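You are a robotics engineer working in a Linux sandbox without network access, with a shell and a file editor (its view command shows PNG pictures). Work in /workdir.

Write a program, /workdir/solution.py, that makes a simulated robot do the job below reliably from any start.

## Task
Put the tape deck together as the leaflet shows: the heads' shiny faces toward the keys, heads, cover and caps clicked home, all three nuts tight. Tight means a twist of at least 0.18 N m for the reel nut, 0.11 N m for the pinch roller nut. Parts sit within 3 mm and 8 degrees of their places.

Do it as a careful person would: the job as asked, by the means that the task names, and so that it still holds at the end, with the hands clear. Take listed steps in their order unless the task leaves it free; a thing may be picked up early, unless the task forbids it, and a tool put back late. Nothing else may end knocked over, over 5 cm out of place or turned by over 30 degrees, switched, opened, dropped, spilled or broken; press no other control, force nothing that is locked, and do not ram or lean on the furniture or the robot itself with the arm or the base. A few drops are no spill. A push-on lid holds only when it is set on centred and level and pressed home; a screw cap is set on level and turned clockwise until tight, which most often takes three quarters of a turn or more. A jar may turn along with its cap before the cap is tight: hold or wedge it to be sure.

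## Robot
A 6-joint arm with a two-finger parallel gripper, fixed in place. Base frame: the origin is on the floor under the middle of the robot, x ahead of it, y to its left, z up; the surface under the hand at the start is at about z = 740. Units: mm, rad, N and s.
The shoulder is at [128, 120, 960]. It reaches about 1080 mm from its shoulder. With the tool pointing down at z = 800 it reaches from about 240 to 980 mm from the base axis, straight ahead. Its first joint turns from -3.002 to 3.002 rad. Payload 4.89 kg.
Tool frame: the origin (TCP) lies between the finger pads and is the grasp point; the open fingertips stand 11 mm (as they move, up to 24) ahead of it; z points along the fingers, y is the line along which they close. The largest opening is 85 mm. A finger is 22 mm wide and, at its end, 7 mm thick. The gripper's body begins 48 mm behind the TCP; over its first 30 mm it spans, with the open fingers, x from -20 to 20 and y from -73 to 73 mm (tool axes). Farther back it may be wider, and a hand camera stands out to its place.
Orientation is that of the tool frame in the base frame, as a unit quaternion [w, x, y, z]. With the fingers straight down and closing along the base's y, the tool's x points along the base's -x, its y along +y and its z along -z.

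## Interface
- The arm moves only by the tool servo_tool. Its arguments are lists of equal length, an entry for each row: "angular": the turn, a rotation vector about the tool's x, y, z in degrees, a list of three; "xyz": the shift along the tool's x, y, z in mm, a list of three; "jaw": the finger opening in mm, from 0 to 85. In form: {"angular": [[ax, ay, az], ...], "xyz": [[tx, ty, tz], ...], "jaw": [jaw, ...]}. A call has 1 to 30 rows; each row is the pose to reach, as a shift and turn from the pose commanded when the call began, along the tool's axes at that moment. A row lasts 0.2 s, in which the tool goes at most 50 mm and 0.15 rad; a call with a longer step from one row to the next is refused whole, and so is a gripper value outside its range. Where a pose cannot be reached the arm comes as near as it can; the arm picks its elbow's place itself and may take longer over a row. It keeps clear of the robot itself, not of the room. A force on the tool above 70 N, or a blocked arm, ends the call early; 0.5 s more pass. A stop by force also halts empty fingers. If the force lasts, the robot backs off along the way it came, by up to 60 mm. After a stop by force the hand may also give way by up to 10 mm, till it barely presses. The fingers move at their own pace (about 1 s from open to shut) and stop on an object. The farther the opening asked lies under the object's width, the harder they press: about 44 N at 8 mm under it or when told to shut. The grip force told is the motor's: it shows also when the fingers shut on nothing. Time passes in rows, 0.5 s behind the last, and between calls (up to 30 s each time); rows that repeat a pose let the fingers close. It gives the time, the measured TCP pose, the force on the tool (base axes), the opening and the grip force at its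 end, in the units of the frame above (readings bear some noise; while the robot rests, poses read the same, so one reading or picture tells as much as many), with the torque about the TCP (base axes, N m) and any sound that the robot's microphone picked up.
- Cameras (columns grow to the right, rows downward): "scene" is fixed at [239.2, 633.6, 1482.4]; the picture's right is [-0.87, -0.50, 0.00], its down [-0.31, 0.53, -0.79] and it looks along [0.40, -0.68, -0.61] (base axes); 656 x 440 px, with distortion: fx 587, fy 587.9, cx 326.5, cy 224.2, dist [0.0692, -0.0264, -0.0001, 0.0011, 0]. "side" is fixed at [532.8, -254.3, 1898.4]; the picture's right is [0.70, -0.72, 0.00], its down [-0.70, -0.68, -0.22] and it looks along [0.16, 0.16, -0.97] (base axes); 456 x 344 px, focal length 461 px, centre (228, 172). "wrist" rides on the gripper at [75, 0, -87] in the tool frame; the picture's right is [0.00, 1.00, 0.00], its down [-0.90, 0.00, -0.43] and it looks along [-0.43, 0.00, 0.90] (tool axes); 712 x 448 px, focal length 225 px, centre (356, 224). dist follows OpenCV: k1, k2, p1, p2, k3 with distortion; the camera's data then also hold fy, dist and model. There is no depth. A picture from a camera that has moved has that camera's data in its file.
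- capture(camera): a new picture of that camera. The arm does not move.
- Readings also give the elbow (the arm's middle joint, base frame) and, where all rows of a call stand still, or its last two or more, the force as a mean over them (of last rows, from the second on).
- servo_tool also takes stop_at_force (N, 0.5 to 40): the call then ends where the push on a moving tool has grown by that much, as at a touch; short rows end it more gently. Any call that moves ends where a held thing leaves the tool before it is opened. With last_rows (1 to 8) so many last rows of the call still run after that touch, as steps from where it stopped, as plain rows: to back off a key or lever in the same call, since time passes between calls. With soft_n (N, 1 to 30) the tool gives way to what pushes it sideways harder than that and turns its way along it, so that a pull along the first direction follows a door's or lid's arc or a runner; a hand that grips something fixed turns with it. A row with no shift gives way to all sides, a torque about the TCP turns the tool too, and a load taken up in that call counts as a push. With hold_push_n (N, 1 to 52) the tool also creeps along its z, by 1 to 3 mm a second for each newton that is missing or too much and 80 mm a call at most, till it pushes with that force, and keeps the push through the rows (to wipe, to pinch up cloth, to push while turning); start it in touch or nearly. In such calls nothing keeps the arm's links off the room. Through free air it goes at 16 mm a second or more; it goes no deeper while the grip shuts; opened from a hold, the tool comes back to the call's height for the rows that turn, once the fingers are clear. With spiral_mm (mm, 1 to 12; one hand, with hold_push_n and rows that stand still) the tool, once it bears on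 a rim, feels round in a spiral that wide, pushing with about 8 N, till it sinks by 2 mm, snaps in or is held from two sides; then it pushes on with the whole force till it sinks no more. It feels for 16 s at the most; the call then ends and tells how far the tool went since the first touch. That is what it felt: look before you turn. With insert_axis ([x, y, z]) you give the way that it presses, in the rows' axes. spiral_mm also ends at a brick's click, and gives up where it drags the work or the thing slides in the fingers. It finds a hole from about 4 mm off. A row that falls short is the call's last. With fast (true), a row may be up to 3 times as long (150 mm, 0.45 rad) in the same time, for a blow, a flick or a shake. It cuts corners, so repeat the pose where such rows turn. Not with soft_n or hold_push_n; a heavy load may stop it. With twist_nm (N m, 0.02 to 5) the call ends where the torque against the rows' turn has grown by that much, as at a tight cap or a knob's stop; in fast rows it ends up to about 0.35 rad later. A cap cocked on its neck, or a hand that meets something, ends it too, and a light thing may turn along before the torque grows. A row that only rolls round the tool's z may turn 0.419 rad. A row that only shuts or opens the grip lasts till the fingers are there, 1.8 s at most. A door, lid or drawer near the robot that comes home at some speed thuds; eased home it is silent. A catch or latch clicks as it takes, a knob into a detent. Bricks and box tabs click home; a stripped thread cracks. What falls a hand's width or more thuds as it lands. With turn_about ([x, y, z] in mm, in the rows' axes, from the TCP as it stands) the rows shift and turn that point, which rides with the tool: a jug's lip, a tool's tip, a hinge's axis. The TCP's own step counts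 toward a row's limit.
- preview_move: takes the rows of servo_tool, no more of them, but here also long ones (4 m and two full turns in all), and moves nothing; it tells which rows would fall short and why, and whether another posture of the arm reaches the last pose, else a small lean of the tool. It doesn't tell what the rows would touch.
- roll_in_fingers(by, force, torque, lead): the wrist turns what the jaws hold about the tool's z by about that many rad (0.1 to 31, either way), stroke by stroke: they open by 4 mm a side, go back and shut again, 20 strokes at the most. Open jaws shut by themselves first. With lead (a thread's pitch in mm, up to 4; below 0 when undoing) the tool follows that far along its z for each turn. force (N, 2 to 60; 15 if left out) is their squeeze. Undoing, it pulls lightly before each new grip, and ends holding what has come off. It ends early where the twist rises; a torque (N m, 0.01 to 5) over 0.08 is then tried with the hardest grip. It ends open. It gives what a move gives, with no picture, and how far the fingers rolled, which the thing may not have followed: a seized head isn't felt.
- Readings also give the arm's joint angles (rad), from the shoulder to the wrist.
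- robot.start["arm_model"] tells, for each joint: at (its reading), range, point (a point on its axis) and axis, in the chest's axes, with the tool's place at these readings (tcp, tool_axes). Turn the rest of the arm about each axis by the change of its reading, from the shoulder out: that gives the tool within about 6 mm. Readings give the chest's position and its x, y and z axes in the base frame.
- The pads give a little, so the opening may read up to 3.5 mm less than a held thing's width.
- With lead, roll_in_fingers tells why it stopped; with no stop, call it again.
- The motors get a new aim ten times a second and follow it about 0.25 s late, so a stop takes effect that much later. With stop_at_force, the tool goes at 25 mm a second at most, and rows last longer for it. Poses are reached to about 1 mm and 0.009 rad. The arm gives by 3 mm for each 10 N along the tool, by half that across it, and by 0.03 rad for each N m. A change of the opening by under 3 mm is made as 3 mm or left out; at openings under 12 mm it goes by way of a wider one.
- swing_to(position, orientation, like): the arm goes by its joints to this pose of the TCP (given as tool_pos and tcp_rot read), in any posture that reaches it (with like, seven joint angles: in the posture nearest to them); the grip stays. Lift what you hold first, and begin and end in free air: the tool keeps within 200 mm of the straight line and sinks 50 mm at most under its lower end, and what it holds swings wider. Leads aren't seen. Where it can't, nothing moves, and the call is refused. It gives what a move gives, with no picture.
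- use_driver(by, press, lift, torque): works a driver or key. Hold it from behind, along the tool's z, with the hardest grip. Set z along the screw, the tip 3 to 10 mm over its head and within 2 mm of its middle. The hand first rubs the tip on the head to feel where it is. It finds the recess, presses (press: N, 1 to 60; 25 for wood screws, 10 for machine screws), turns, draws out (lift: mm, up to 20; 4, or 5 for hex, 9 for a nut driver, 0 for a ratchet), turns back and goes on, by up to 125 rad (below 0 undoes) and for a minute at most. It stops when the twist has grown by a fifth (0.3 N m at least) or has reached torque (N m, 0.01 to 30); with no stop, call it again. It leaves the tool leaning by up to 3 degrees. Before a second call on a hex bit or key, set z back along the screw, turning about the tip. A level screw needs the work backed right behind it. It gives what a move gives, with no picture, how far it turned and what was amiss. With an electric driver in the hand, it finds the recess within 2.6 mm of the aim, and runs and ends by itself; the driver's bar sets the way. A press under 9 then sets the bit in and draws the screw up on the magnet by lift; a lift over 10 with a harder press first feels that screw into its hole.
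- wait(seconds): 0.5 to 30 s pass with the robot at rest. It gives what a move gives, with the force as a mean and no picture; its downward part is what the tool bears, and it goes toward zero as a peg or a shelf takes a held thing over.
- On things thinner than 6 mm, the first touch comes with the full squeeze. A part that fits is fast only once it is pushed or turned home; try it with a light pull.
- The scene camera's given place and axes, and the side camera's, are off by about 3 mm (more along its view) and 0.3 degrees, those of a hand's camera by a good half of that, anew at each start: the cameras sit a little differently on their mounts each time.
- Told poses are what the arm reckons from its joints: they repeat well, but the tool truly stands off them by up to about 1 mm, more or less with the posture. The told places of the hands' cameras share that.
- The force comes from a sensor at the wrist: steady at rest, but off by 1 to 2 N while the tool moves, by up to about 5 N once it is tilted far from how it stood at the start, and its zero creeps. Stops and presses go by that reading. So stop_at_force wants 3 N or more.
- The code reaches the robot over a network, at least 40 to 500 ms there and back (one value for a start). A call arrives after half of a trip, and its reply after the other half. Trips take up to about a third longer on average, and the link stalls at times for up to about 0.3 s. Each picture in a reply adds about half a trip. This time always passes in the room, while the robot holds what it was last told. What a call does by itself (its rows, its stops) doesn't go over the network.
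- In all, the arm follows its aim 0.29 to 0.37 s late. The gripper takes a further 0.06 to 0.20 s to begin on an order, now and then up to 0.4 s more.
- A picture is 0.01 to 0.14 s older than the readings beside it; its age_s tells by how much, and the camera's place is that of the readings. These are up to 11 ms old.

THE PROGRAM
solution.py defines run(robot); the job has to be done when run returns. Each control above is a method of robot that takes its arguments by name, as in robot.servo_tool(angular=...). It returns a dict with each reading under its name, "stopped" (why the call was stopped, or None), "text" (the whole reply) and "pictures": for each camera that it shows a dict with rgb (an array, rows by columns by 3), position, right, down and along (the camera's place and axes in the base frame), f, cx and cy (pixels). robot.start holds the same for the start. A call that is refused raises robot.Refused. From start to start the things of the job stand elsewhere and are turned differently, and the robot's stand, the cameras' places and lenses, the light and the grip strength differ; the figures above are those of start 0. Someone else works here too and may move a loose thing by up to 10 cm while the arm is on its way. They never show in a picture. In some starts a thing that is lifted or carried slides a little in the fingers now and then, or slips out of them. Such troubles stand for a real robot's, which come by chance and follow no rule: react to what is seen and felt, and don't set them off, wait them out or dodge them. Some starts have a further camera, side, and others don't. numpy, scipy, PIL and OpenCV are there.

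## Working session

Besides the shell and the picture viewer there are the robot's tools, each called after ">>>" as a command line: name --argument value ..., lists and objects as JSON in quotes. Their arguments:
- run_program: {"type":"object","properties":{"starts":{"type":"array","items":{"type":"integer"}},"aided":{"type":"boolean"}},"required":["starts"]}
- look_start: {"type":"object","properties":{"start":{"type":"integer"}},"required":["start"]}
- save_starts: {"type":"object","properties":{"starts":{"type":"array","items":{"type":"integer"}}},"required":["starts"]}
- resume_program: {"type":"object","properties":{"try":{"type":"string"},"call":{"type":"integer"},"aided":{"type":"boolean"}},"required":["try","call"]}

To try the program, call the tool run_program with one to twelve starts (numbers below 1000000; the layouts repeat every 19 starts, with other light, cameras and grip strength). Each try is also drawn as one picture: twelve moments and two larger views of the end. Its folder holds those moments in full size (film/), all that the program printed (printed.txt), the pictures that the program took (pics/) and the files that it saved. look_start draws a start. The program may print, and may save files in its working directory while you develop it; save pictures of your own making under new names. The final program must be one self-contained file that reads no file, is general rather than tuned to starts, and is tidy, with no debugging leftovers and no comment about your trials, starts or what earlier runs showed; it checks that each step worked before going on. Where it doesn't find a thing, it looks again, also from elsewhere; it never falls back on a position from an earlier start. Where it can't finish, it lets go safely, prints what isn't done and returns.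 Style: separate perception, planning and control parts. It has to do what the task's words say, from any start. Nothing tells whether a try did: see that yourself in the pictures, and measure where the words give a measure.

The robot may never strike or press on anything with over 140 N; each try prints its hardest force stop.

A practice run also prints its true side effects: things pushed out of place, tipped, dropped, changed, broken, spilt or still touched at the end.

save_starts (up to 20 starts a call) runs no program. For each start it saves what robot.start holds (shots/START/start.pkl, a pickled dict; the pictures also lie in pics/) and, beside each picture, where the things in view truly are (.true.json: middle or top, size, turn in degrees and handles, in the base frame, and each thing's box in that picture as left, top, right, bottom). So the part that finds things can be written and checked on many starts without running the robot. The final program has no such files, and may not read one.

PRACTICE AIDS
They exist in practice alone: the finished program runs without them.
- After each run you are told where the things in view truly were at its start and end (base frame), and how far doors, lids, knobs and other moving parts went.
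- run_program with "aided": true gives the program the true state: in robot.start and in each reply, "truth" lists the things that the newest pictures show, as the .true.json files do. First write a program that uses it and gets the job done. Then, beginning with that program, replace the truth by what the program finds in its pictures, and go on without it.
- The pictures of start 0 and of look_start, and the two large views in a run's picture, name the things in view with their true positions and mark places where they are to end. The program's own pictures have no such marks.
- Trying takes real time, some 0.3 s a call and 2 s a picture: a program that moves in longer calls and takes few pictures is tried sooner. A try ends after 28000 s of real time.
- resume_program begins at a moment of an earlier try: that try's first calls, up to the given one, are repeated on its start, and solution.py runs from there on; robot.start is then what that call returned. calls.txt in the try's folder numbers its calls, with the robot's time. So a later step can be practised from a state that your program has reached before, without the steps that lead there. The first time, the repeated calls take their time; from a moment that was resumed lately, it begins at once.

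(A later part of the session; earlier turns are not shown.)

```bash
cd /workdir && ls -la . src dev && wc -l src/*.py && cat src/a_geometry.py
```

```text
.:
total 80
drwxr-xr-x  8 agent agent  4096 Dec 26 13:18 .
drwxr-xr-x 22 root  root   4096 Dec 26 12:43 ..
drwxr-xr-x  2 agent agent  4096 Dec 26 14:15 dev
-rw-r--r--  1 agent agent   638 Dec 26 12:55 dump.py
drwxr-xr-x  2 agent agent  4096 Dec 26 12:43 pics
drwxr-xr-x 26 agent agent  4096 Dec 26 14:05 runs
drwxr-xr-x 21 agent agent  4096 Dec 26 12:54 shots
-rw-r--r--  1 agent agent 43820 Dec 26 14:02 solution.py
drwxr-xr-x  2 agent agent  4096 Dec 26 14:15 src
drwxr-xr-x  3 agent agent  4096 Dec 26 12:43 start0

dev:
total 116
drwxr-xr-x 2 agent agent 4096 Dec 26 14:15 .
drwxr-xr-x 8 agent agent 4096 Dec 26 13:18 ..
-rw-r--r-- 1 agent agent  176 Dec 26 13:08 cal0.npy
-rw-r--r-- 1 agent agent 2608 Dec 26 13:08 cal0.py
-rw-r--r-- 1 agent agent 1083 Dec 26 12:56 e1.py
-rw-r--r-- 1 agent agent 1788 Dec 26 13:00 e2.py
-rw-r--r-- 1 agent agent  565 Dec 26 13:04 e3.py
-rw-r--r-- 1 agent agent 1594 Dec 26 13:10 e4.py
-rw-r--r-- 1 agent agent 2197 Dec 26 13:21 e5.py
-rw-r--r-- 1 agent agent  234 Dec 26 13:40 e6.py
-rw-r--r-- 1 agent agent 1151 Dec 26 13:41 e7.py
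-rw-r--r-- 1 agent agent  957 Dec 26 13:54 g1.py
-rw-r--r-- 1 agent agent 1610 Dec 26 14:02 g2.py
-rw-r--r-- 1 agent agent 1897 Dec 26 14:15 lib.py
-rw-r--r-- 1 agent agent 2037 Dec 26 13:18 m1.py
-rw-r--r-- 1 agent agent 1319 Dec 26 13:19 m2.py
-rw-r--r-- 1 agent agent 1882 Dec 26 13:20 m3.py
-rw-r--r-- 1 agent agent 1768 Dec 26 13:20 m4.py
-rw-r--r-- 1 agent agent  721 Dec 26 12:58 mont.py
-rw-r--r-- 1 agent agent 2847 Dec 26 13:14 off.py
-rw-r--r-- 1 agent agent  680 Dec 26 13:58 t1.py
-rw-r--r-- 1 agent agent  681 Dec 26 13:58 t2.py
-rw-r--r-- 1 agent agent  790 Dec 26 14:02 t3.py
-rw-r--r-- 1 agent agent  422 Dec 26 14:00 t4.py
-rw-r--r-- 1 agent agent  282 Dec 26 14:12 t5.py
-rw-r--r-- 1 agent agent  767 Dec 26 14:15 t6.py
-rw-r--r-- 1 agent agent  331 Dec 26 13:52 t_deck.py
-rw-r--r-- 1 agent agent 2354 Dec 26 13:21 xl2.py
-rw-r--r-- 1 agent agent 2842 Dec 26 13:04 xlib.py

src:
total 76
drwxr-xr-x 2 agent agent  4096 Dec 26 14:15 .
drwxr-xr-x 8 agent agent  4096 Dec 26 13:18 ..
-rw-r--r-- 1 agent agent 11212 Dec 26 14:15 a_geometry.py
-rw-r--r-- 1 agent agent  3507 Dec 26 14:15 b1_models.py
-rw-r--r-- 1 agent agent  4577 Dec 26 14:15 b2_parts.py
-rw-r--r-- 1 agent agent 12101 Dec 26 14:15 c1_picture.py
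-rw-r--r-- 1 agent agent  5235 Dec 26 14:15 c2_spots.py
-rw-r--r-- 1 agent agent  7096 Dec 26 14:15 c3_parts.py
-rw-r--r-- 1 agent agent  8943 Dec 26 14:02 d1_space.py
-rw-r--r-- 1 agent agent  2268 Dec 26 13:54 e1_arm.py
  275 src/a_geometry.py
   85 src/b1_models.py
  101 src/b2_parts.py
  238 src/c1_picture.py
   93 src/c2_spots.py
  135 src/c3_parts.py
  191 src/d1_space.py
   56 src/e1_arm.py
 1174 total
"""Put the tape deck together.

Sections: geometry, models of the things, perception, planning, control, the job.
Lengths are in mm, forces in N and angles in degrees unless a name says otherwise.
Poses are 4 x 4 matrices in the base frame.
"""
import math
from dataclasses import dataclass, field
from functools import cached_property, lru_cache

import cv2
import numpy as np
from scipy.spatial.transform import Rotation

# =====================================================================================
# Geometry
# =====================================================================================

X, Y, Z = np.eye(3)


class Trouble(Exception):
    """A step did not work out."""


def unit(vectors):
    vectors = np.asarray(vectors, float)
    return vectors / np.maximum(np.linalg.norm(vectors, axis=-1, keepdims=True), 1e-9)


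def pose(position=(0, 0, 0), rotation=None):
    matrix = np.eye(4)
    matrix[:3, 3] = position
    if rotation is not None:
        matrix[:3, :3] = rotation
    return matrix


def shift(x=0.0, y=0.0, z=0.0):
    return pose((x, y, z))


def turn(axis, degrees):
    return pose(rotation=cv2.Rodrigues(unit(axis) * math.radians(degrees))[0])


def small_motion(vector):
    """The pose for a shift (first three entries) and a rotation vector in rad (last three)."""
    return pose(vector[:3], cv2.Rodrigues(np.array(vector[3:], float))[0])


def inverse(frame):
    return pose(-frame[:3, :3].T @ frame[:3, 3], frame[:3, :3].T)


def moved(frame, points):
    return np.asarray(points, float) @ frame[:3, :3].T + frame[:3, 3]


def placed(frame, position):
    """The same orientation at another position."""
    return pose(position, frame[:3, :3])


def raised(frame, height):
    return shift(z=height) @ frame


def angle_between(a, b):
    return math.degrees(math.acos(np.clip(unit(a) @ unit(b), -1, 1)))


def aligning(a, b):
    """The shortest turn that brings direction a onto direction b."""
    axis = np.cross(a, b)
    if np.linalg.norm(axis) < 1e-9:
        axis = np.cross(a, X if abs(unit(a)[0]) < 0.9 else Y)
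    return turn(axis, angle_between(a, b))


def wrapped(degrees):
    return (degrees + 180) % 360 - 180


def heading(vector):
    return math.degrees(math.atan2(vector[1], vector[0]))


def tool_down(yaw=0.0, pitch=0.0):
    """Fingers down; a positive pitch swings the hand camera's side toward the table."""
    return turn(Z, yaw) @ turn(Y, 180 - pitch)


class Solid:
    """A box or an upright elliptic cylinder with half sizes `half` in its own frame."""

    def __init__(self, frame, half, is_round=False, colour=None):
        self.frame, self.half = frame, np.array(half, float)
        self.is_round, self.colour = is_round, colour

    def local(self, points):
        return (points - self.frame[:3, 3]) @ self.frame[:3, :3]

    def distance(self, points):
        """Distance of points from the surface, negative inside."""
        points = self.local(points)
        excess = np.abs(points) - self.half
        if self.is_round:
            radial = np.linalg.norm(points[..., :2] / self.half[:2], axis=-1) - 1
            excess = np.stack([radial * self.half[:2].min(), excess[..., 2]], -1)
        return np.linalg.norm(np.maximum(excess, 0), axis=-1) + np.minimum(excess.max(-1), 0)

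    def hides(self, points, eyes):
        """Whether the solid stands between points and eyes (the two broadcast)."""
        half = np.maximum(self.half - 0.2, 0.05)
        start = self.local(points) / half
        way = self.local(eyes) / half - start
        way = np.where(np.abs(way) < 1e-9, 1e-9, way)
        slabs = slice(2, 3) if self.is_round else slice(0, 3)
        a, b = (-1 - start[..., slabs]) / way[..., slabs], (1 - start[..., slabs]) / way[..., slabs]
        enter, leave = np.minimum(a, b).max(-1), np.maximum(a, b).min(-1)
        if self.is_round:
            square = (way[..., :2] ** 2).sum(-1)
            middle = -(start[..., :2] * way[..., :2]).sum(-1) / square
            spread = middle ** 2 - ((start[..., :2] ** 2).sum(-1) - 1) / square
            spread = np.sqrt(np.maximum(spread, 0))
            enter, leave = np.maximum(enter, middle - spread), np.minimum(leave, middle + spread)
        return np.maximum(enter, 0) < np.minimum(leave, 1)

    def outline(self, count=24):
        """Corners of the cross-section, counter-clockwise."""
        if not self.is_round:
            return np.array([[1, -1], [1, 1], [-1, 1], [-1, -1]]) * self.half[:2]
        angles = np.arange(count) * 2 * np.pi / count
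        return np.stack([np.cos(angles), np.sin(angles)], 1) * self.half[:2]

    @cached_property
    def corners(self):
        return moved(self.frame, [[x, y, side * self.half[2]]
                                  for x, y in self.outline() for side in (-1, 1)])

    def surface(self, step):
        """Points spread over the surface about `step` apart, with their normals."""
        points, normals = [], []
        ring = self.outline(max(8, int(2 * np.pi * self.half[:2].max() / step)))
        xs, ys, zs = [spaced(-h, h, step) for h in self.half]
        for a, b in zip(ring, np.roll(ring, -1, 0)):
            length = np.linalg.norm(b - a)
            for share in spaced(0, 1, step / length):
                points += [[*(a + share * (b - a)), z] for z in zs]
                normals += [[(b - a)[1] / length, (a - b)[0] / length, 0]] * len(zs)
        for x in xs:
            for y in ys:
                if not self.is_round or math.hypot(x / self.half[0], y / self.half[1]) < 0.9:
                    points += [[x, y, self.half[2]], [x, y, -self.half[2]]]
                    normals += [Z, -Z]
        return moved(self.frame, points), np.array(normals) @ self.frame[:3, :3].T

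    def at(self, frame):
        return Solid(frame @ self.frame, self.half, self.is_round, self.colour)

    def grown(self, amount):
        return Solid(self.frame, self.half + amount, self.is_round, self.colour)


def spaced(start, end, step):
    """Middles of equal pieces, about `step` long, of an interval."""
    count = max(1, round(abs(end - start) / step))
    return start + (np.arange(count) + 0.5) * (end - start) / count


def box(xs, ys, zs, colour=None):
    limits = np.array([xs, ys, zs], float)
    return Solid(pose(limits.mean(1)), np.abs(limits[:, 1] - limits[:, 0]) / 2, False, colour)


def cylinder(radius, zs, x=0.0, y=0.0, colour=None):
    half = [*np.broadcast_to(radius, 2), abs(zs[1] - zs[0]) / 2]
    return Solid(shift(x, y, sum(zs) / 2), half, True, colour)


class Shape:
    """Solids and painted marks, with samples of the edges that a picture can show."""

    def __init__(self, solids, step=2.0, hidden=()):
        self.solids, self.step = list(solids) + list(hidden), step
        self._samples = []
        for solid in solids:
            self._add_solid(solid)

    def _add_solid(self, solid):
        count = int(np.clip(2 * np.pi * solid.half[:2].max() / self.step, 12, 90))
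        ring, height, rotation = solid.outline(count), solid.half[2], solid.frame[:3, :3]
        sides = unit(np.c_[np.roll(ring, -1, 0) - ring, np.zeros(len(ring))])
        normals = np.cross(sides, Z) @ rotation.T
        bulge = 1 / math.cos(math.pi / count) if solid.is_round else 1
        for i, (a, b) in enumerate(zip(ring, np.roll(ring, -1, 0))):
            for side in (-1, 1):
                self.line(*moved(solid.frame, [[*a * bulge, side * height], [*b * bulge, side * height]]),
                          normals[i], side * rotation[:, 2])
            self.line(*moved(solid.frame, [[*a, -height], [*a, height]]),
                      normals[i - 1], normals[i], solid.is_round)

    def line(self, a, b, normal=Z, other=None, smooth=False):
        """An edge between two faces; a smooth one shows only where it is on the outline."""
        a, b = np.array(a, float), np.array(b, float)
        shares = spaced(0, 1, self.step / np.linalg.norm(b - a))
        for share in shares:
            self._samples.append([*(a + share * (b - a)), *(b - a) / len(shares), *normal,
                                  *(normal if other is None else other), smooth])
        return self

    def rectangle(self, xs, ys, z):
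        ring = [[xs[0], ys[0], z], [xs[1], ys[0], z], [xs[1], ys[1], z], [xs[0], ys[1], z]]
        for a, b in zip(ring, ring[1:] + ring[:1]):
            self.line(a, b)
        return self

    def circle(self, radius, z, x=0.0, y=0.0, normal=Z, arc=(0, 360)):
        span = math.radians(arc[1] - arc[0])
        count = max(12, round(radius * span / self.step))
        angles = math.radians(arc[0]) + np.arange(count + 1) * span / count
        radius /= math.cos(span / count / 2)
        ring = np.stack([x + radius * np.cos(angles), y + radius * np.sin(angles), z + 0 * angles], 1)
        for a, b in zip(ring, ring[1:]):
            self.line(a, b, normal)
        return self

    def outside(self, points):
        return np.min([solid.distance(points) for solid in self.solids], 0) > 0

    @cached_property
    def edges(self):
        """Rows of point, tangent (as long as the sample), the two face normals and smoothness."""
        samples = np.array(self._samples, float)
        points, first, second = samples[:, :3], samples[:, 6:9], samples[:, 9:12]
        return samples[self.outside(points + 0.5 * first - 0.2 * second)
                       & self.outside(points + 0.5 * second - 0.2 * first)]

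    @cached_property
    def faces(self):
        """Rows of point, normal, area and colour for samples on the coloured solids."""
        rows = []
        for solid in self.solids:
            if solid.colour:
                points, normals = solid.surface(1.2 * self.step)
                x, y, z = 2 * solid.half
                area = (math.pi / 4 if solid.is_round else 1) * 2 * (x * y + y * z + z * x) / len(points)
                rows.append(np.c_[points, normals, np.tile([area, solid.colour], (len(points), 1))])
        rows = np.concatenate(rows)
        return rows[self.outside(rows[:, :3] + 0.05 * rows[:, 3:6])]

    @cached_property
    def corners(self):
        return np.concatenate([solid.corners for solid in self.solids])

    def unhidden(self, points, eyes, facing):
        """Of the eye and point pairs marked in `facing`, those that no own solid comes between."""
        eye, point = np.nonzero(facing)
        for solid in self.solids if len(self.solids) > 1 else ():
            clear = ~solid.hides(points[point], eyes[eye])
            eye, point = eye[clear], point[clear]
        return eye, point

    def edges_seen(self, eyes):
        """Index pairs (eye, edge sample) that see each other; eyes are in the shape's frame."""
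        edges = self.edges
        first, second = [eyes @ normals.T > (edges[:, :3] * normals).sum(1)
                         for normals in (edges[:, 6:9], edges[:, 9:12])]
        return self.unhidden(edges[:, :3], eyes, np.where(edges[:, 12] > 0, first ^ second, first | second))

    def faces_seen(self, eyes):
        """Index pairs (eye, face sample) that see each other."""
        points, normals = self.faces[:, :3], self.faces[:, 3:6]
        return self.unhidden(points, eyes, eyes @ normals.T > (points * normals).sum(1))
```

```bash
cd /workdir && cat src/b1_models.py src/b2_parts.py
```

```text
# =====================================================================================
# Models of the things
# =====================================================================================

BLACK, GREY, SHINY, RED, BLUE, BRASS = range(1, 7)

# The deck's frame lies on the mat under the deck's middle: x to the right as seen from the
# keys, y away from the keys.
TABLE_HEIGHT = 740.0
WORK_AREA = box((-660, 600), (-384, 260), (-9.1, -9))
MAT = box((-400, 400), (-140, 200), (-9, 0))
MAT_LINES = [*(box((x - 2, x + 2), (-138, 198), (0, 0.1)) for x in (-396, 396)),
             *(box((-398, 398), (y - 2, y + 2), (0, 0.1)) for y in (-136, 196))]
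STRIPS = [box((-370, -210), (-112, -88), (0, 10)), box((228, 352), (-112, -88), (0, 10))]
CASE = box((-155, 155), (-125, 125), (0, 58.8))
TOP_PANELS = [box((-146, 146), (-89, 116), (58.8, 59)), box((-146, 92), (-116, -91), (58.8, 59))]
HEAD_PLATE = box((-82, 42), (-72, -34), (58.8, 69))
KEYS = [box((-135.7 + 25 * i, -113.7 + 25 * i), (-112.3, -94.4), (58.8, 64.2)) for i in range(5)]
LEAFLET = box((-260, 260), (0, 60), (-20, 320)).at(shift(0, 218, -9) @ turn(X, -29))
COLLAR_TOP = 62.0
HEAD_ROW = -53.0


@dataclass(frozen=True)
class Post:
    x: float
    y: float
    collar: float
    radius: float
    top: float

    @property
    def solids(self):
        return [cylinder(self.collar, (58.8, COLLAR_TOP), self.x, self.y),
                cylinder(self.radius, (COLLAR_TOP, self.top), self.x, self.y)]


SPINDLES = [Post(side * 72, 52, 12, 4, 97) for side in (-1, 1)]
GUIDE_POSTS = [Post(side * 126, -50, 6, 3, 84) for side in (-1, 1)]
CAPSTAN = Post(66, -46, 6, 3, 83.5)
PINCH_POST = Post(74, -72, 7, 3, 86)
POSTS = SPINDLES + GUIDE_POSTS + [CAPSTAN, PINCH_POST]
FITTINGS = KEYS + [solid for post in POSTS for solid in post.solids]


def deck_shape(step):
    shape = Shape([HEAD_PLATE] + [post.solids[0] for post in POSTS], step,
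                  hidden=[CASE, *KEYS] + [post.solids[1] for post in POSTS])
    shape.rectangle((-147, 147), (-90, 117), 59).rectangle((95, 135), (-112.5, -94), 59)
    for key in KEYS:
        shape.rectangle(*[key.frame[i, 3] + key.half[i] * np.array([-1, 1]) for i in (0, 1)], 64.2)
    for x in (-48, -20, 8):
        shape.rectangle((x - 7, x + 7), (-71, -66), 69)
        shape.circle(1.7, 69, x - 4.5, HEAD_ROW).circle(1.7, 69, x + 4.5, HEAD_ROW)
    return shape.circle(2.7, 69, -73, HEAD_ROW).circle(2.7, 69, 33, HEAD_ROW)


DECK, ROUGH_DECK = deck_shape(2.5), deck_shape(10.0)

HAND_CAMERA = np.array([75.0, 0, -87])
WIDEST = 85.0


def finger_length(opening):
    """How far the fingertips stand ahead of the tool's origin."""
    return float(np.interp(opening, [0, 14, 28, 41, 54, 70, 85], [23.8, 24.4, 23.7, 22.3, 20.2, 16.5, 11.1]))


@lru_cache(None)
def hand_shape(opening):
    """The gripper in the tool's frame."""
    tip, inner = finger_length(opening), opening / 2
    links = max(62, inner + 32)
    solids = [box((-20, 20), (-links, links), (-98, tip - 64)), cylinder(40, (-170, -88)),
              box((-54, -30), (-18, 18), (-122, -78))]
    for side in (-1, 1):
        for width, across, along in ((11, (0, 7.3), (-38, 0)), (11.5, (6, 13.5), (-34, -8)),
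                                     (14, (3, 22), (-42, -28)), (20, (0, 32), (-66, -42))):
            solids.append(box((-width, width), side * (inner + np.array(across)), tip + np.array(along)))
    return Shape(solids, 4.0)


CAMERA_HOUSING = box((-15, 15), (-16, 16), (-26, 3)).at(pose(HAND_CAMERA) @ turn(Y, -25.5))


@dataclass(eq=False)
class Kind:
    """A kind of part. Its frame lies in the middle of its body, z up as it sits on the deck."""
    name: str
    draw: object        # makes its Shape for a given spacing of the samples
    rests: list         # the directions that can point up when it lies on level ground
    period: float       # the turn about its z after which it looks the same; 0 if it is round
    count: int = 1

    @cached_property
    def radius(self):
        return float(np.linalg.norm(self.draw(10.0).corners, axis=1).max())

    @cached_property
    def shape(self):
        return self.draw(1.5 if self.radius < 35 else 2.5)

    @cached_property
    def rough(self):
        return self.draw(3.5 if self.radius < 22 else 7.0)

    @cached_property
    def points(self):
        """Points on its edges and corners, for contact with other things."""
        return np.r_[self.rough.edges[:, :3], self.rough.corners]


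def roller(diameter, height, bore, colour, hub=None):
    def draw(step):
        solids = [cylinder(diameter / 2 - 0.3, (-height / 2, height / 2), colour=colour)]
        core = cylinder(hub or bore, (-height / 2 - 0.1, height / 2 + 0.1), colour=BRASS if hub else None)
        shape = Shape(solids, step, hidden=[core])
        for side in (-1, 1):
            for radius in {bore, hub or bore}:
                shape.circle(radius, side * (height / 2 + 0.1), normal=side * Z)
        return shape
    return draw


def draw_cap(step):
    return Shape([cylinder(8.6, (-6, 5.4), colour=BLACK)], step).circle(3.1, -6, normal=-Z)


def head(colour):
    def draw(step):
        pins = [cylinder(1.5, (-17, -9), x, colour=BRASS) for x in (-4.5, 4.5)]
        face = cylinder((7.9, 6), (-8.9, 8.9), 0, -3, colour=SHINY)
        shape = Shape([box((-8, 8), (-3, 9), (-9, 9), colour), face, *pins], step)
        for side in (-1, 1):
            shape.line((side * 8, -3, -9), (side * 8, -3, 9), side * X)
            shape.line((-8, -3, side * 9), (8, -3, side * 9), side * Z)
            shape.line((side * 2.8, -9, -4.1), (side * 2.8, -9, 4.1), -Y)
            shape.line((-2.8, -9, side * 4.1), (2.8, -9, side * 4.1), -Y)
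        return shape
    return draw


def draw_cover(step):
    solids = [box((-47, 47), (-16, 16), (0.5, 12.5), BLACK)]
    for side in (-1, 1):
        solids += [box((side * 47, side * 59), (-16, 16), (-12.5, 12.5), BLACK),
                   cylinder(2.5, (-20.5, -12.5), side * 53, colour=BLACK)]
    stripe = box((-50.5, 50.5), (-4, 4), (12.5, 12.7), SHINY)
    return Shape(solids, step, hidden=[stripe]).rectangle((-50.5, 50.5), (-4, 4), 12.7)


def reel(colour):
    def draw(step):
        rim = [box((54, 63), (-10.5, 10.5), (-6, 6), colour).at(turn(Z, angle)) for angle in range(0, 360, 20)]
        shape = Shape([], step, hidden=[cylinder(26.8, (-6, 6), colour=colour),
                                        box((-16, 16), (-54, 54), (-5.9, 5.9), colour), *rim])
        for side in (-1, 1):
            z = side * 6.1
            shape.circle(63.3, z, normal=side * Z).circle(4.3, z, normal=side * Z)
            for middle in (0, 180):
                shape.circle(54, z, normal=side * Z, arc=(middle - 72, middle + 72))
                shape.circle(27, z, normal=side * Z, arc=(middle - 53, middle + 53))
            for x in (-16, 16):
                shape.line((x, 22, z), (x, 51, z), side * Z).line((x, -22, z), (x, -51, z), side * Z)
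        return shape
    return draw


ON_PEGS = np.array([0, math.sin(0.51), math.cos(0.51)])
ERASE_HEAD, RECORD_HEAD, PLAYBACK_HEAD = [
    Kind(f"{name} head", head(colour), [X, -X, Y, -Y, -Z, Z], 360)
    for name, colour in (("erase", GREY), ("record", RED), ("playback", BLUE))]
COVER = Kind("head cover", draw_cover, [Z, ON_PEGS, X, Y, -Z], 180)
SLEEVE = Kind("capstan sleeve", roller(14, 20, 3.1, BRASS), [Z, X], 0)
PINCH_ROLLER = Kind("pinch roller", roller(28, 13, 3.5, RED, hub=6.5), [Z, X], 0)
PINCH_NUT = Kind("pinch roller nut", roller(21, 13.5, 3.15, SHINY), [Z, X], 0)
GUIDE_ROLLER = Kind("guide roller", roller(24, 14, 3.6, SHINY), [Z, X], 0, count=2)
CAP = Kind("roller cap", draw_cap, [Z, X, -Z], 0, count=2)
PLATTER = Kind("reel platter", roller(54, 10, 4.4, BLACK), [Z], 0, count=2)
SUPPLY_REEL = Kind("supply reel", reel(BLUE), [Z], 180)
TAKE_UP_REEL = Kind("take-up reel", reel(GREY), [Z], 180)
REEL_NUT = Kind("reel nut", roller(28, 17, 4.2, BLACK), [Z, X], 0, count=2)
KINDS = [ERASE_HEAD, RECORD_HEAD, PLAYBACK_HEAD, COVER, SLEEVE, PINCH_ROLLER, PINCH_NUT, GUIDE_ROLLER,
         CAP, PLATTER, SUPPLY_REEL, TAKE_UP_REEL, REEL_NUT]
```

```bash
cd /workdir && cat src/c1_picture.py src/c2_spots.py
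```

```text
# =====================================================================================
# Perception
# =====================================================================================

FAINT_EDGE = 0.035   # relative contrast per pixel that counts as half an edge
DIRECTIONS = 8
SPOT_CELL = 2.0


class Picture:
    """A picture with its camera. `blockers` are solids that may stand in front of a thing."""

    def __init__(self, data, mount=np.eye(4), blockers=()):
        self.rgb = np.ascontiguousarray(data["rgb"])
        axes = np.stack([data["right"], data["down"], data["along"]], 1)
        self.told = pose(data["position"], Rotation.from_matrix(axes).as_matrix())
        self.frame = self.told @ mount
        self.focal = np.array([data["f"], data.get("fy", data["f"])])
        self.centre = np.array([data["cx"], data["cy"]]) - 0.5
        self.distortion = data.get("dist")
        self.blockers = list(blockers)
        self.foreground = self.evidence = None

    @property
    def eye(self):
        return self.frame[:3, 3]

    def project(self, points, widest=4.0):
        local = (points - self.eye) @ self.frame[:3, :3]
        flat = np.clip(local[..., :2] / np.maximum(local[..., 2:], 1e-3), -widest, widest)
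        if self.distortion is not None:
            square = np.minimum((flat ** 2).sum(-1, keepdims=True), 1.5)
            flat = flat * (1 + self.distortion[0] * square + self.distortion[1] * square ** 2)
        return flat * self.focal + self.centre

    def inside(self, pixels, border=2):
        size = np.array(self.rgb.shape[1::-1])
        return ((pixels >= border) & (pixels < size - 1 - border)).all(-1)

    def sees(self, points):
        seen = self.inside(self.project(points))
        for solid in self.blockers:
            seen[seen] = ~solid.hides(points[seen], self.eye)
        return seen

    def foreground_of(self, site):
        if self.foreground is None:
            self.foreground = foreground(self, site)
        return self.foreground

    @cached_property
    def gradient(self):
        """Change per pixel of the three colours along the rows and along the columns."""
        smooth = cv2.GaussianBlur(self.rgb.astype(np.float32), (0, 0), 0.7)
        return [cv2.Scharr(smooth, cv2.CV_32F, *order, scale=1 / 32) for order in ((1, 0), (0, 1))]

    @cached_property
    def light(self):
        """Local brightness, by which contrasts are divided so that edges in shade count too."""
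        return cv2.GaussianBlur(self.rgb.mean(2).astype(np.float32), (0, 0), 2.5) + 40

    @cached_property
    def edge_maps(self):
        """For each direction, how surely an edge running that way passes near each pixel."""
        gx, gy = self.gradient
        xx, xy, yy = [(a * b).sum(2) / self.light ** 2 for a, b in ((gx, gx), (gx, gy), (gy, gy))]
        maps, cross = [], cv2.getStructuringElement(cv2.MORPH_CROSS, (3, 3))
        for angle in np.arange(DIRECTIONS) * math.pi / DIRECTIONS:
            c, s = math.cos(angle), math.sin(angle)
            along = np.maximum(c * c * xx + 2 * c * s * xy + s * s * yy, 0)
            straight = np.maximum(np.sqrt(np.maximum(xx + yy - along, 0)) - np.sqrt(along), 0) ** 2
            maps.append(cv2.GaussianBlur(cv2.dilate(straight / (straight + FAINT_EDGE ** 2), cross), (0, 0), 1.0))
        return np.array(maps)


def sample(image, pixels):
    """Bilinear values of an image at an array (rows, columns, 2) of pixel positions."""
    return cv2.remap(image, pixels.astype(np.float32), None, cv2.INTER_LINEAR,
                     borderMode=cv2.BORDER_REPLICATE)


def visible_edges(picture, shape, frame):
    """Points and tangents, in the base frame, of the model's edge samples that are in view."""
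    edges = shape.edges[shape.edges_seen(moved(inverse(frame), [picture.eye]))[1]]
    points = moved(frame, edges[:, :3])
    seen = picture.sees(points)
    return points[seen], edges[seen, 3:6] @ frame[:3, :3].T


def edge_support(pictures, shape, frame, offsets):
    """The share of the model's edges that the pictures show, for each shift of the model."""
    found, total = np.zeros(len(offsets)), 1e-6
    for picture in pictures:
        points, tangents = visible_edges(picture, shape, frame)
        along = picture.project(points + tangents) - picture.project(points)
        direction = np.round(np.arctan2(along[:, 1], along[:, 0]) * DIRECTIONS / np.pi).astype(int)
        pixels = np.round(picture.project(points + offsets[:, None])).astype(int)
        columns, rows = np.clip(pixels, 0, np.array(picture.rgb.shape[1::-1]) - 1).transpose(2, 0, 1)
        lengths = np.linalg.norm(along, axis=1)
        found += picture.edge_maps[direction % DIRECTIONS, rows, columns] @ lengths
        total += lengths.sum()
    return found / total


@dataclass
class EdgeMatch:
    """Model edge samples in one picture and how far off the picture's own edges lie."""
    points: np.ndarray
    pulls: np.ndarray       # pixels across the edge for each mm that the point moves
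    offsets: np.ndarray     # pixels
    lengths: np.ndarray     # pixels
    strengths: np.ndarray   # 0 to 1
    reach: float

    @property
    def weights(self):
        return self.strengths * np.minimum(self.lengths, 3) / (1 + (self.offsets / (0.35 * self.reach)) ** 2)

    def rows(self, frame):
        """How the offsets change with a small motion of the points in the axes of `frame`."""
        pulls = self.pulls @ frame[:3, :3]
        return np.c_[pulls, np.cross(moved(inverse(frame), self.points), pulls)]


def match_edges(picture, shape, frame, reach):
    """Look up to `reach` pixels to both sides of each visible model edge for a real one."""
    points, tangents = visible_edges(picture, shape, frame)
    if not len(points):
        return EdgeMatch(points, points, *np.zeros((3, 0)), reach)
    pixels = picture.project(points)
    along = picture.project(points + tangents) - pixels
    across = unit(along) @ [[0, 1], [-1, 0]]
    steps = np.arange(-reach - 0.5, reach + 0.6, 0.5)
    spots = pixels[:, None] + steps[:, None] * across[:, None]
    light = sample(picture.light, pixels[:, None])[..., None]
    gx, gy = [sample(image, spots) / light for image in picture.gradient]
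    nx, ny = across[:, 0, None, None], across[:, 1, None, None]
    contrast = np.linalg.norm(gx * nx + gy * ny, axis=2)
    straight = np.maximum(contrast - 0.7 * np.linalg.norm(gx * ny - gy * nx, axis=2), 0)[:, 1:-1]
    before, middle, after = contrast[:, :-2], contrast[:, 1:-1], contrast[:, 2:]
    strength = straight ** 2 / (straight ** 2 + FAINT_EDGE ** 2) * ((middle >= before) & (middle > after))
    best = (strength * straight ** 0.3 * np.exp(-(steps[1:-1] / reach) ** 2)).argmax(1)
    before, middle, after, strength = [values[np.arange(len(best)), best]
                                       for values in (before, middle, after, strength)]
    peak = np.clip(0.25 * (after - before) / (2 * middle - before - after + 1e-9), -0.3, 0.3)
    pulls = np.stack([((picture.project(points + 0.1 * axis) - pixels) * across).sum(1) * 10
                      for axis in (X, Y, Z)], 1)
    return EdgeMatch(points, pulls, steps[1:-1][best] + peak, np.linalg.norm(along, axis=1), strength, reach)


def least_squares(rows, matches, stiffness, drift=0.0):
    """The step that best removes the offsets; `stiffness` pulls `drift` + step toward zero."""
    rows, stiffness = np.concatenate(rows), np.array(stiffness, float)
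    weights = np.concatenate([match.weights for match in matches])
    offsets = np.concatenate([match.offsets for match in matches])
    return np.linalg.solve(rows.T @ (rows * weights[:, None]) + np.diag(stiffness),
                           rows.T @ (weights * offsets) - stiffness * drift)


def fitted(pictures, shape, frame, reaches=(3, 2, 1.5, 1.5), stiffness=(1, 1, 1, 100, 100, 100), axes=None):
    """The pose moved onto the pictures' edges; `stiffness` holds for motions in the frame `axes`."""
    for reach in reaches:
        basis = frame if axes is None else placed(axes, frame[:3, 3])
        matches = [match_edges(picture, shape, frame, reach) for picture in pictures]
        step = least_squares([match.rows(basis) for match in matches], matches, stiffness)
        frame = basis @ small_motion(step) @ inverse(basis) @ frame
    return frame


def edge_fit(pictures, shape, frame):
    """The share of the model's edges that lie closely on edges of the pictures."""
    matches = [match_edges(picture, shape, frame, 1.5) for picture in pictures]
    found = sum((m.lengths * m.strengths * np.exp(-(m.offsets / 0.8) ** 2)).sum() for m in matches)
    return found / (sum(m.lengths.sum() for m in matches) + 20)


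def grid(xs, ys, z=0.0):
    """Points (rows, columns, 3) of a level grid."""
    x, y = np.meshgrid(xs, ys)
    return np.stack([x, y, z + np.zeros_like(x, float)], -1)


def offsets_around(radius, step):
    ticks = np.arange(-round(radius / step), round(radius / step) + 1) * step
    offsets = grid(ticks, ticks).reshape(-1, 3)
    return offsets[np.linalg.norm(offsets, axis=1) <= 1.1 * radius]


def spot_deck(pictures):
    """The deck's rough pose, from the green of the mat and the white of its top."""
    cell, mat_height = 8.0, TABLE_HEIGHT + 2 * MAT.half[2]
    xs, ys = np.arange(-1100, 1500, cell), np.arange(-1300, 1300, cell)
    green, white = np.zeros((2, len(ys), len(xs)), np.float32)
    for picture in pictures:
        rgb = picture.rgb.astype(np.float32)
        greenness = np.clip(10 * (rgb[..., 1] - rgb[..., 0]) / (rgb[..., 1] + rgb[..., 0] + 20), -1, 1)
        whiteness = np.clip(5 * (rgb.min(2) / (rgb.max(2) + 40) - 0.5), -1, 1)
        for total, image, height in ((green, greenness, 0), (white, whiteness, 2 * CASE.half[2])):
            points = grid(xs, ys, mat_height + height)
            total += sample(image, picture.project(points)) * picture.sees(points)
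    ticks = np.arange(-64, 65) * cell
    best = (-np.inf, None)
    for yaw in range(0, 360, 3):
        points = moved(turn(Z, -yaw), grid(ticks, ticks, -1))
        on_mat, near_mat = MAT.distance(points) < 0, MAT.distance(points) < 50
        on_case = CASE.distance(points + 2 * Z) < 0
        score = (cv2.filter2D(green, -1, (2.0 * (on_mat & ~on_case) - near_mat).astype(np.float32))
                 + cv2.filter2D(white, -1, (on_case * np.sign(points[..., 1] + 90)).astype(np.float32)))
        row, column = np.unravel_index(score.argmax(), score.shape)
        if score[row, column] > best[0]:
            best = (score[row, column], shift(xs[column], ys[row], mat_height) @ turn(Z, yaw))
    return best[1]


def calibrate(pictures, deck):
    """The deck's pose and the hand camera's offset on its mount, from views all round."""
    offsets = offsets_around(24, 2.0)
    trials = [deck @ shift(z=rise) @ turn(Z, yaw) for yaw in np.arange(-4, 4.1, 1.0) for rise in range(-12, 13, 4)]
    support = np.array([edge_support(pictures, ROUGH_DECK, trial, offsets) for trial in trials])
    trial, offset = np.unravel_index(support.argmax(), support.shape)
    deck, mount = pose(offsets[offset]) @ trials[trial], np.zeros(6)
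    for reach in (5, 4, 3, 2, 2, 1.5, 1.5, 1.5):
        matches = [match_edges(picture, DECK, deck, reach) for picture in pictures]
        rows = [np.c_[match.rows(deck), -match.rows(picture.frame)] for match, picture in zip(matches, pictures)]
        step = least_squares(rows, matches, [1, 1, 1, 1e12, 1e12, 1] + [2] * 3 + [1e6] * 3, np.r_[[0] * 6, mount])
        deck, mount = deck @ small_motion(step[:6]), mount + step[6:]
        for picture in pictures:
            picture.frame = picture.told @ small_motion(mount)
    return deck, small_motion(mount)


def white_of(pictures, deck):
    """The colour of the deck's white top, by which the colour cast and the exposure are taken out."""
    points = moved(deck, grid(np.arange(-130, 131, 10), np.arange(-20, 111, 10), 59).reshape(-1, 3))
    colours = [sample(picture.rgb, picture.project(points)[None])[0][picture.sees(points)] for picture in pictures]
    return np.median(np.concatenate(colours), 0).astype(np.float32)


class Site:
    """Where the deck and its mat are. Decks differ in height, so each has a frame of its own."""

    def __init__(self, deck, white=None):
        self.deck, self.white = deck, white
        self.mat = placed(deck, [*deck[:2, 3], TABLE_HEIGHT + 2 * MAT.half[2]])
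        foot = self.mat[2, 3] - deck[2, 3]
        self.case = box(CASE.half[0] * np.array([-1, 1]), CASE.half[1] * np.array([-1, 1]), (foot, 58.8)).at(deck)
        self.low_ground = [solid.at(self.mat) for solid in (MAT, *STRIPS)]
        self.ground = self.low_ground + [self.case, HEAD_PLATE.at(deck)]
        self.fittings = [solid.at(deck) for solid in FITTINGS] + [LEAFLET.at(self.mat)]
        self.solids = self.ground + self.fittings

    def height(self, points):
        """The height of the ground under points."""
        heights = np.full(points.shape[:-1], TABLE_HEIGHT)
        for solid in self.ground:
            over = (np.abs(solid.local(points)[..., :2]) < solid.half[:2]).all(-1)
            heights[over] = solid.frame[2, 3] + solid.half[2]
        return heights

    def grounded(self, points):
        return np.concatenate([points[..., :2], self.height(points)[..., None]], -1)

    def layers(self):
        """Solids from the lowest up, each with the number of its plain colour, or 0."""
        return ([(WORK_AREA.at(self.mat), 1), (self.low_ground[0], 2)]
                + [(line.at(self.mat), 0) for line in MAT_LINES]
                + [(strip, 1) for strip in self.low_ground[1:]] + [(self.case.grown(1), 0)]
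                + [(solid.at(self.deck), label) for label, solid in enumerate((*TOP_PANELS, HEAD_PLATE), 3)]
                + [(solid.grown(1), 0) for solid in self.fittings])


def paint(image, picture, solid, value):
    """Fill the solid's outline in the picture, leaving out what lies behind the camera."""
    corners = solid.corners
    depths = (corners - picture.eye) @ picture.frame[:3, 2] - 15
    ahead, behind = np.nonzero((depths[:, None] > 0) & (depths <= 0))
    shares = (depths[ahead] / (depths[ahead] - depths[behind]))[:, None]
    points = np.r_[corners[depths > 0], corners[ahead] + shares * (corners[behind] - corners[ahead])]
    if len(points):
        pixels = np.round(4 * picture.project(points, np.inf)).astype(np.int32)
        cv2.fillConvexPoly(image, cv2.convexHull(pixels), value, shift=2)


def log_colours(rgb):
    """Redness, blueness and brightness, each on a scale where 1 is a clear difference."""
    return np.log(rgb + np.float32(15)) @ np.float32([[6.5, 0, 0.7], [-6.5, -5.5, 0.7], [0, 5.5, 0.7]])


def foreground(picture, site):
    """How unlike the ground round it each pixel is, from 0 to 1; NaN where no plain ground is due."""
    labels = np.zeros(picture.rgb.shape[:2], np.uint8)
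    for solid, label in site.layers() + [(solid.grown(3), 0) for solid in picture.blockers if solid is not site.case]:
        paint(labels, picture, solid, label)
    colours = log_colours(cv2.GaussianBlur(picture.rgb.astype(np.float32), (0, 0), 0.8))
    few, width = colours[::4, ::4], 5.5 * picture.focal[0] / max(picture.eye[2] - TABLE_HEIGHT, 100)
    result, block = np.full(labels.shape, np.nan, np.float32), np.ones((5, 5))
    for label in np.unique(labels[labels > 0]):
        region = (labels == label).astype(np.uint8)
        inner, outer = cv2.erode(region, block) > 0, cv2.dilate(region, block) > 0
        if inner.sum() < 30:
            continue
        usual = ground = np.median(colours[inner], 0)
        for _ in range(4):
            trust = inner[::4, ::4] / (1 + ((few - ground) ** 2).sum(2)) ** 2
            ground = ((cv2.GaussianBlur(few * trust[..., None], (0, 0), width) + 1e-4 * usual)
                      / (cv2.GaussianBlur(trust, (0, 0), width) + 1e-4)[..., None])
        unlike = ((colours - cv2.resize(ground, labels.shape[::-1]))[outer] ** 2).sum(1) ** 2
        result[outer] = np.fmin(result[outer], unlike / (unlike + 2))
    result[labels == 0] = np.nan
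    return result


def find_spots(pictures, site, middle=None, radius=None):
    """Patches of ground on which the pictures agree that something lies, each as an array of points."""
    middle = WORK_AREA.at(site.mat).frame[:3, 3] if middle is None else middle
    xs, ys = [np.arange(-half, half, SPOT_CELL) for half in (WORK_AREA.half[:2] if radius is None else [radius] * 2)]
    cells = site.grounded(moved(placed(site.mat, middle), grid(xs, ys))) + 6 * Z
    total, count = np.zeros((2, *cells.shape[:2]), np.float32)
    for picture in pictures:
        pixels = picture.project(cells)
        values = sample(picture.foreground_of(site), pixels)
        usable = (np.isfinite(values) & picture.inside(pixels) & (unit(picture.eye - cells)[..., 2] > 0.55)
                  & ~site.case.hides(cells, picture.eye))
        total, count = total + np.where(usable, values, 0), count + usable
    taken = (cv2.GaussianBlur(total, (0, 0), 0.8) > 0.45 * cv2.GaussianBlur(count, (0, 0), 0.8) + 0.1).astype(np.uint8)
    taken = cv2.morphologyEx(taken, cv2.MORPH_OPEN, np.ones((3, 3)))
    number, labels = cv2.connectedComponents(taken)
    spots = [cells[labels == label] for label in range(1, number)]
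    return [spot for spot in spots if len(spot) * SPOT_CELL ** 2 > 70]
```

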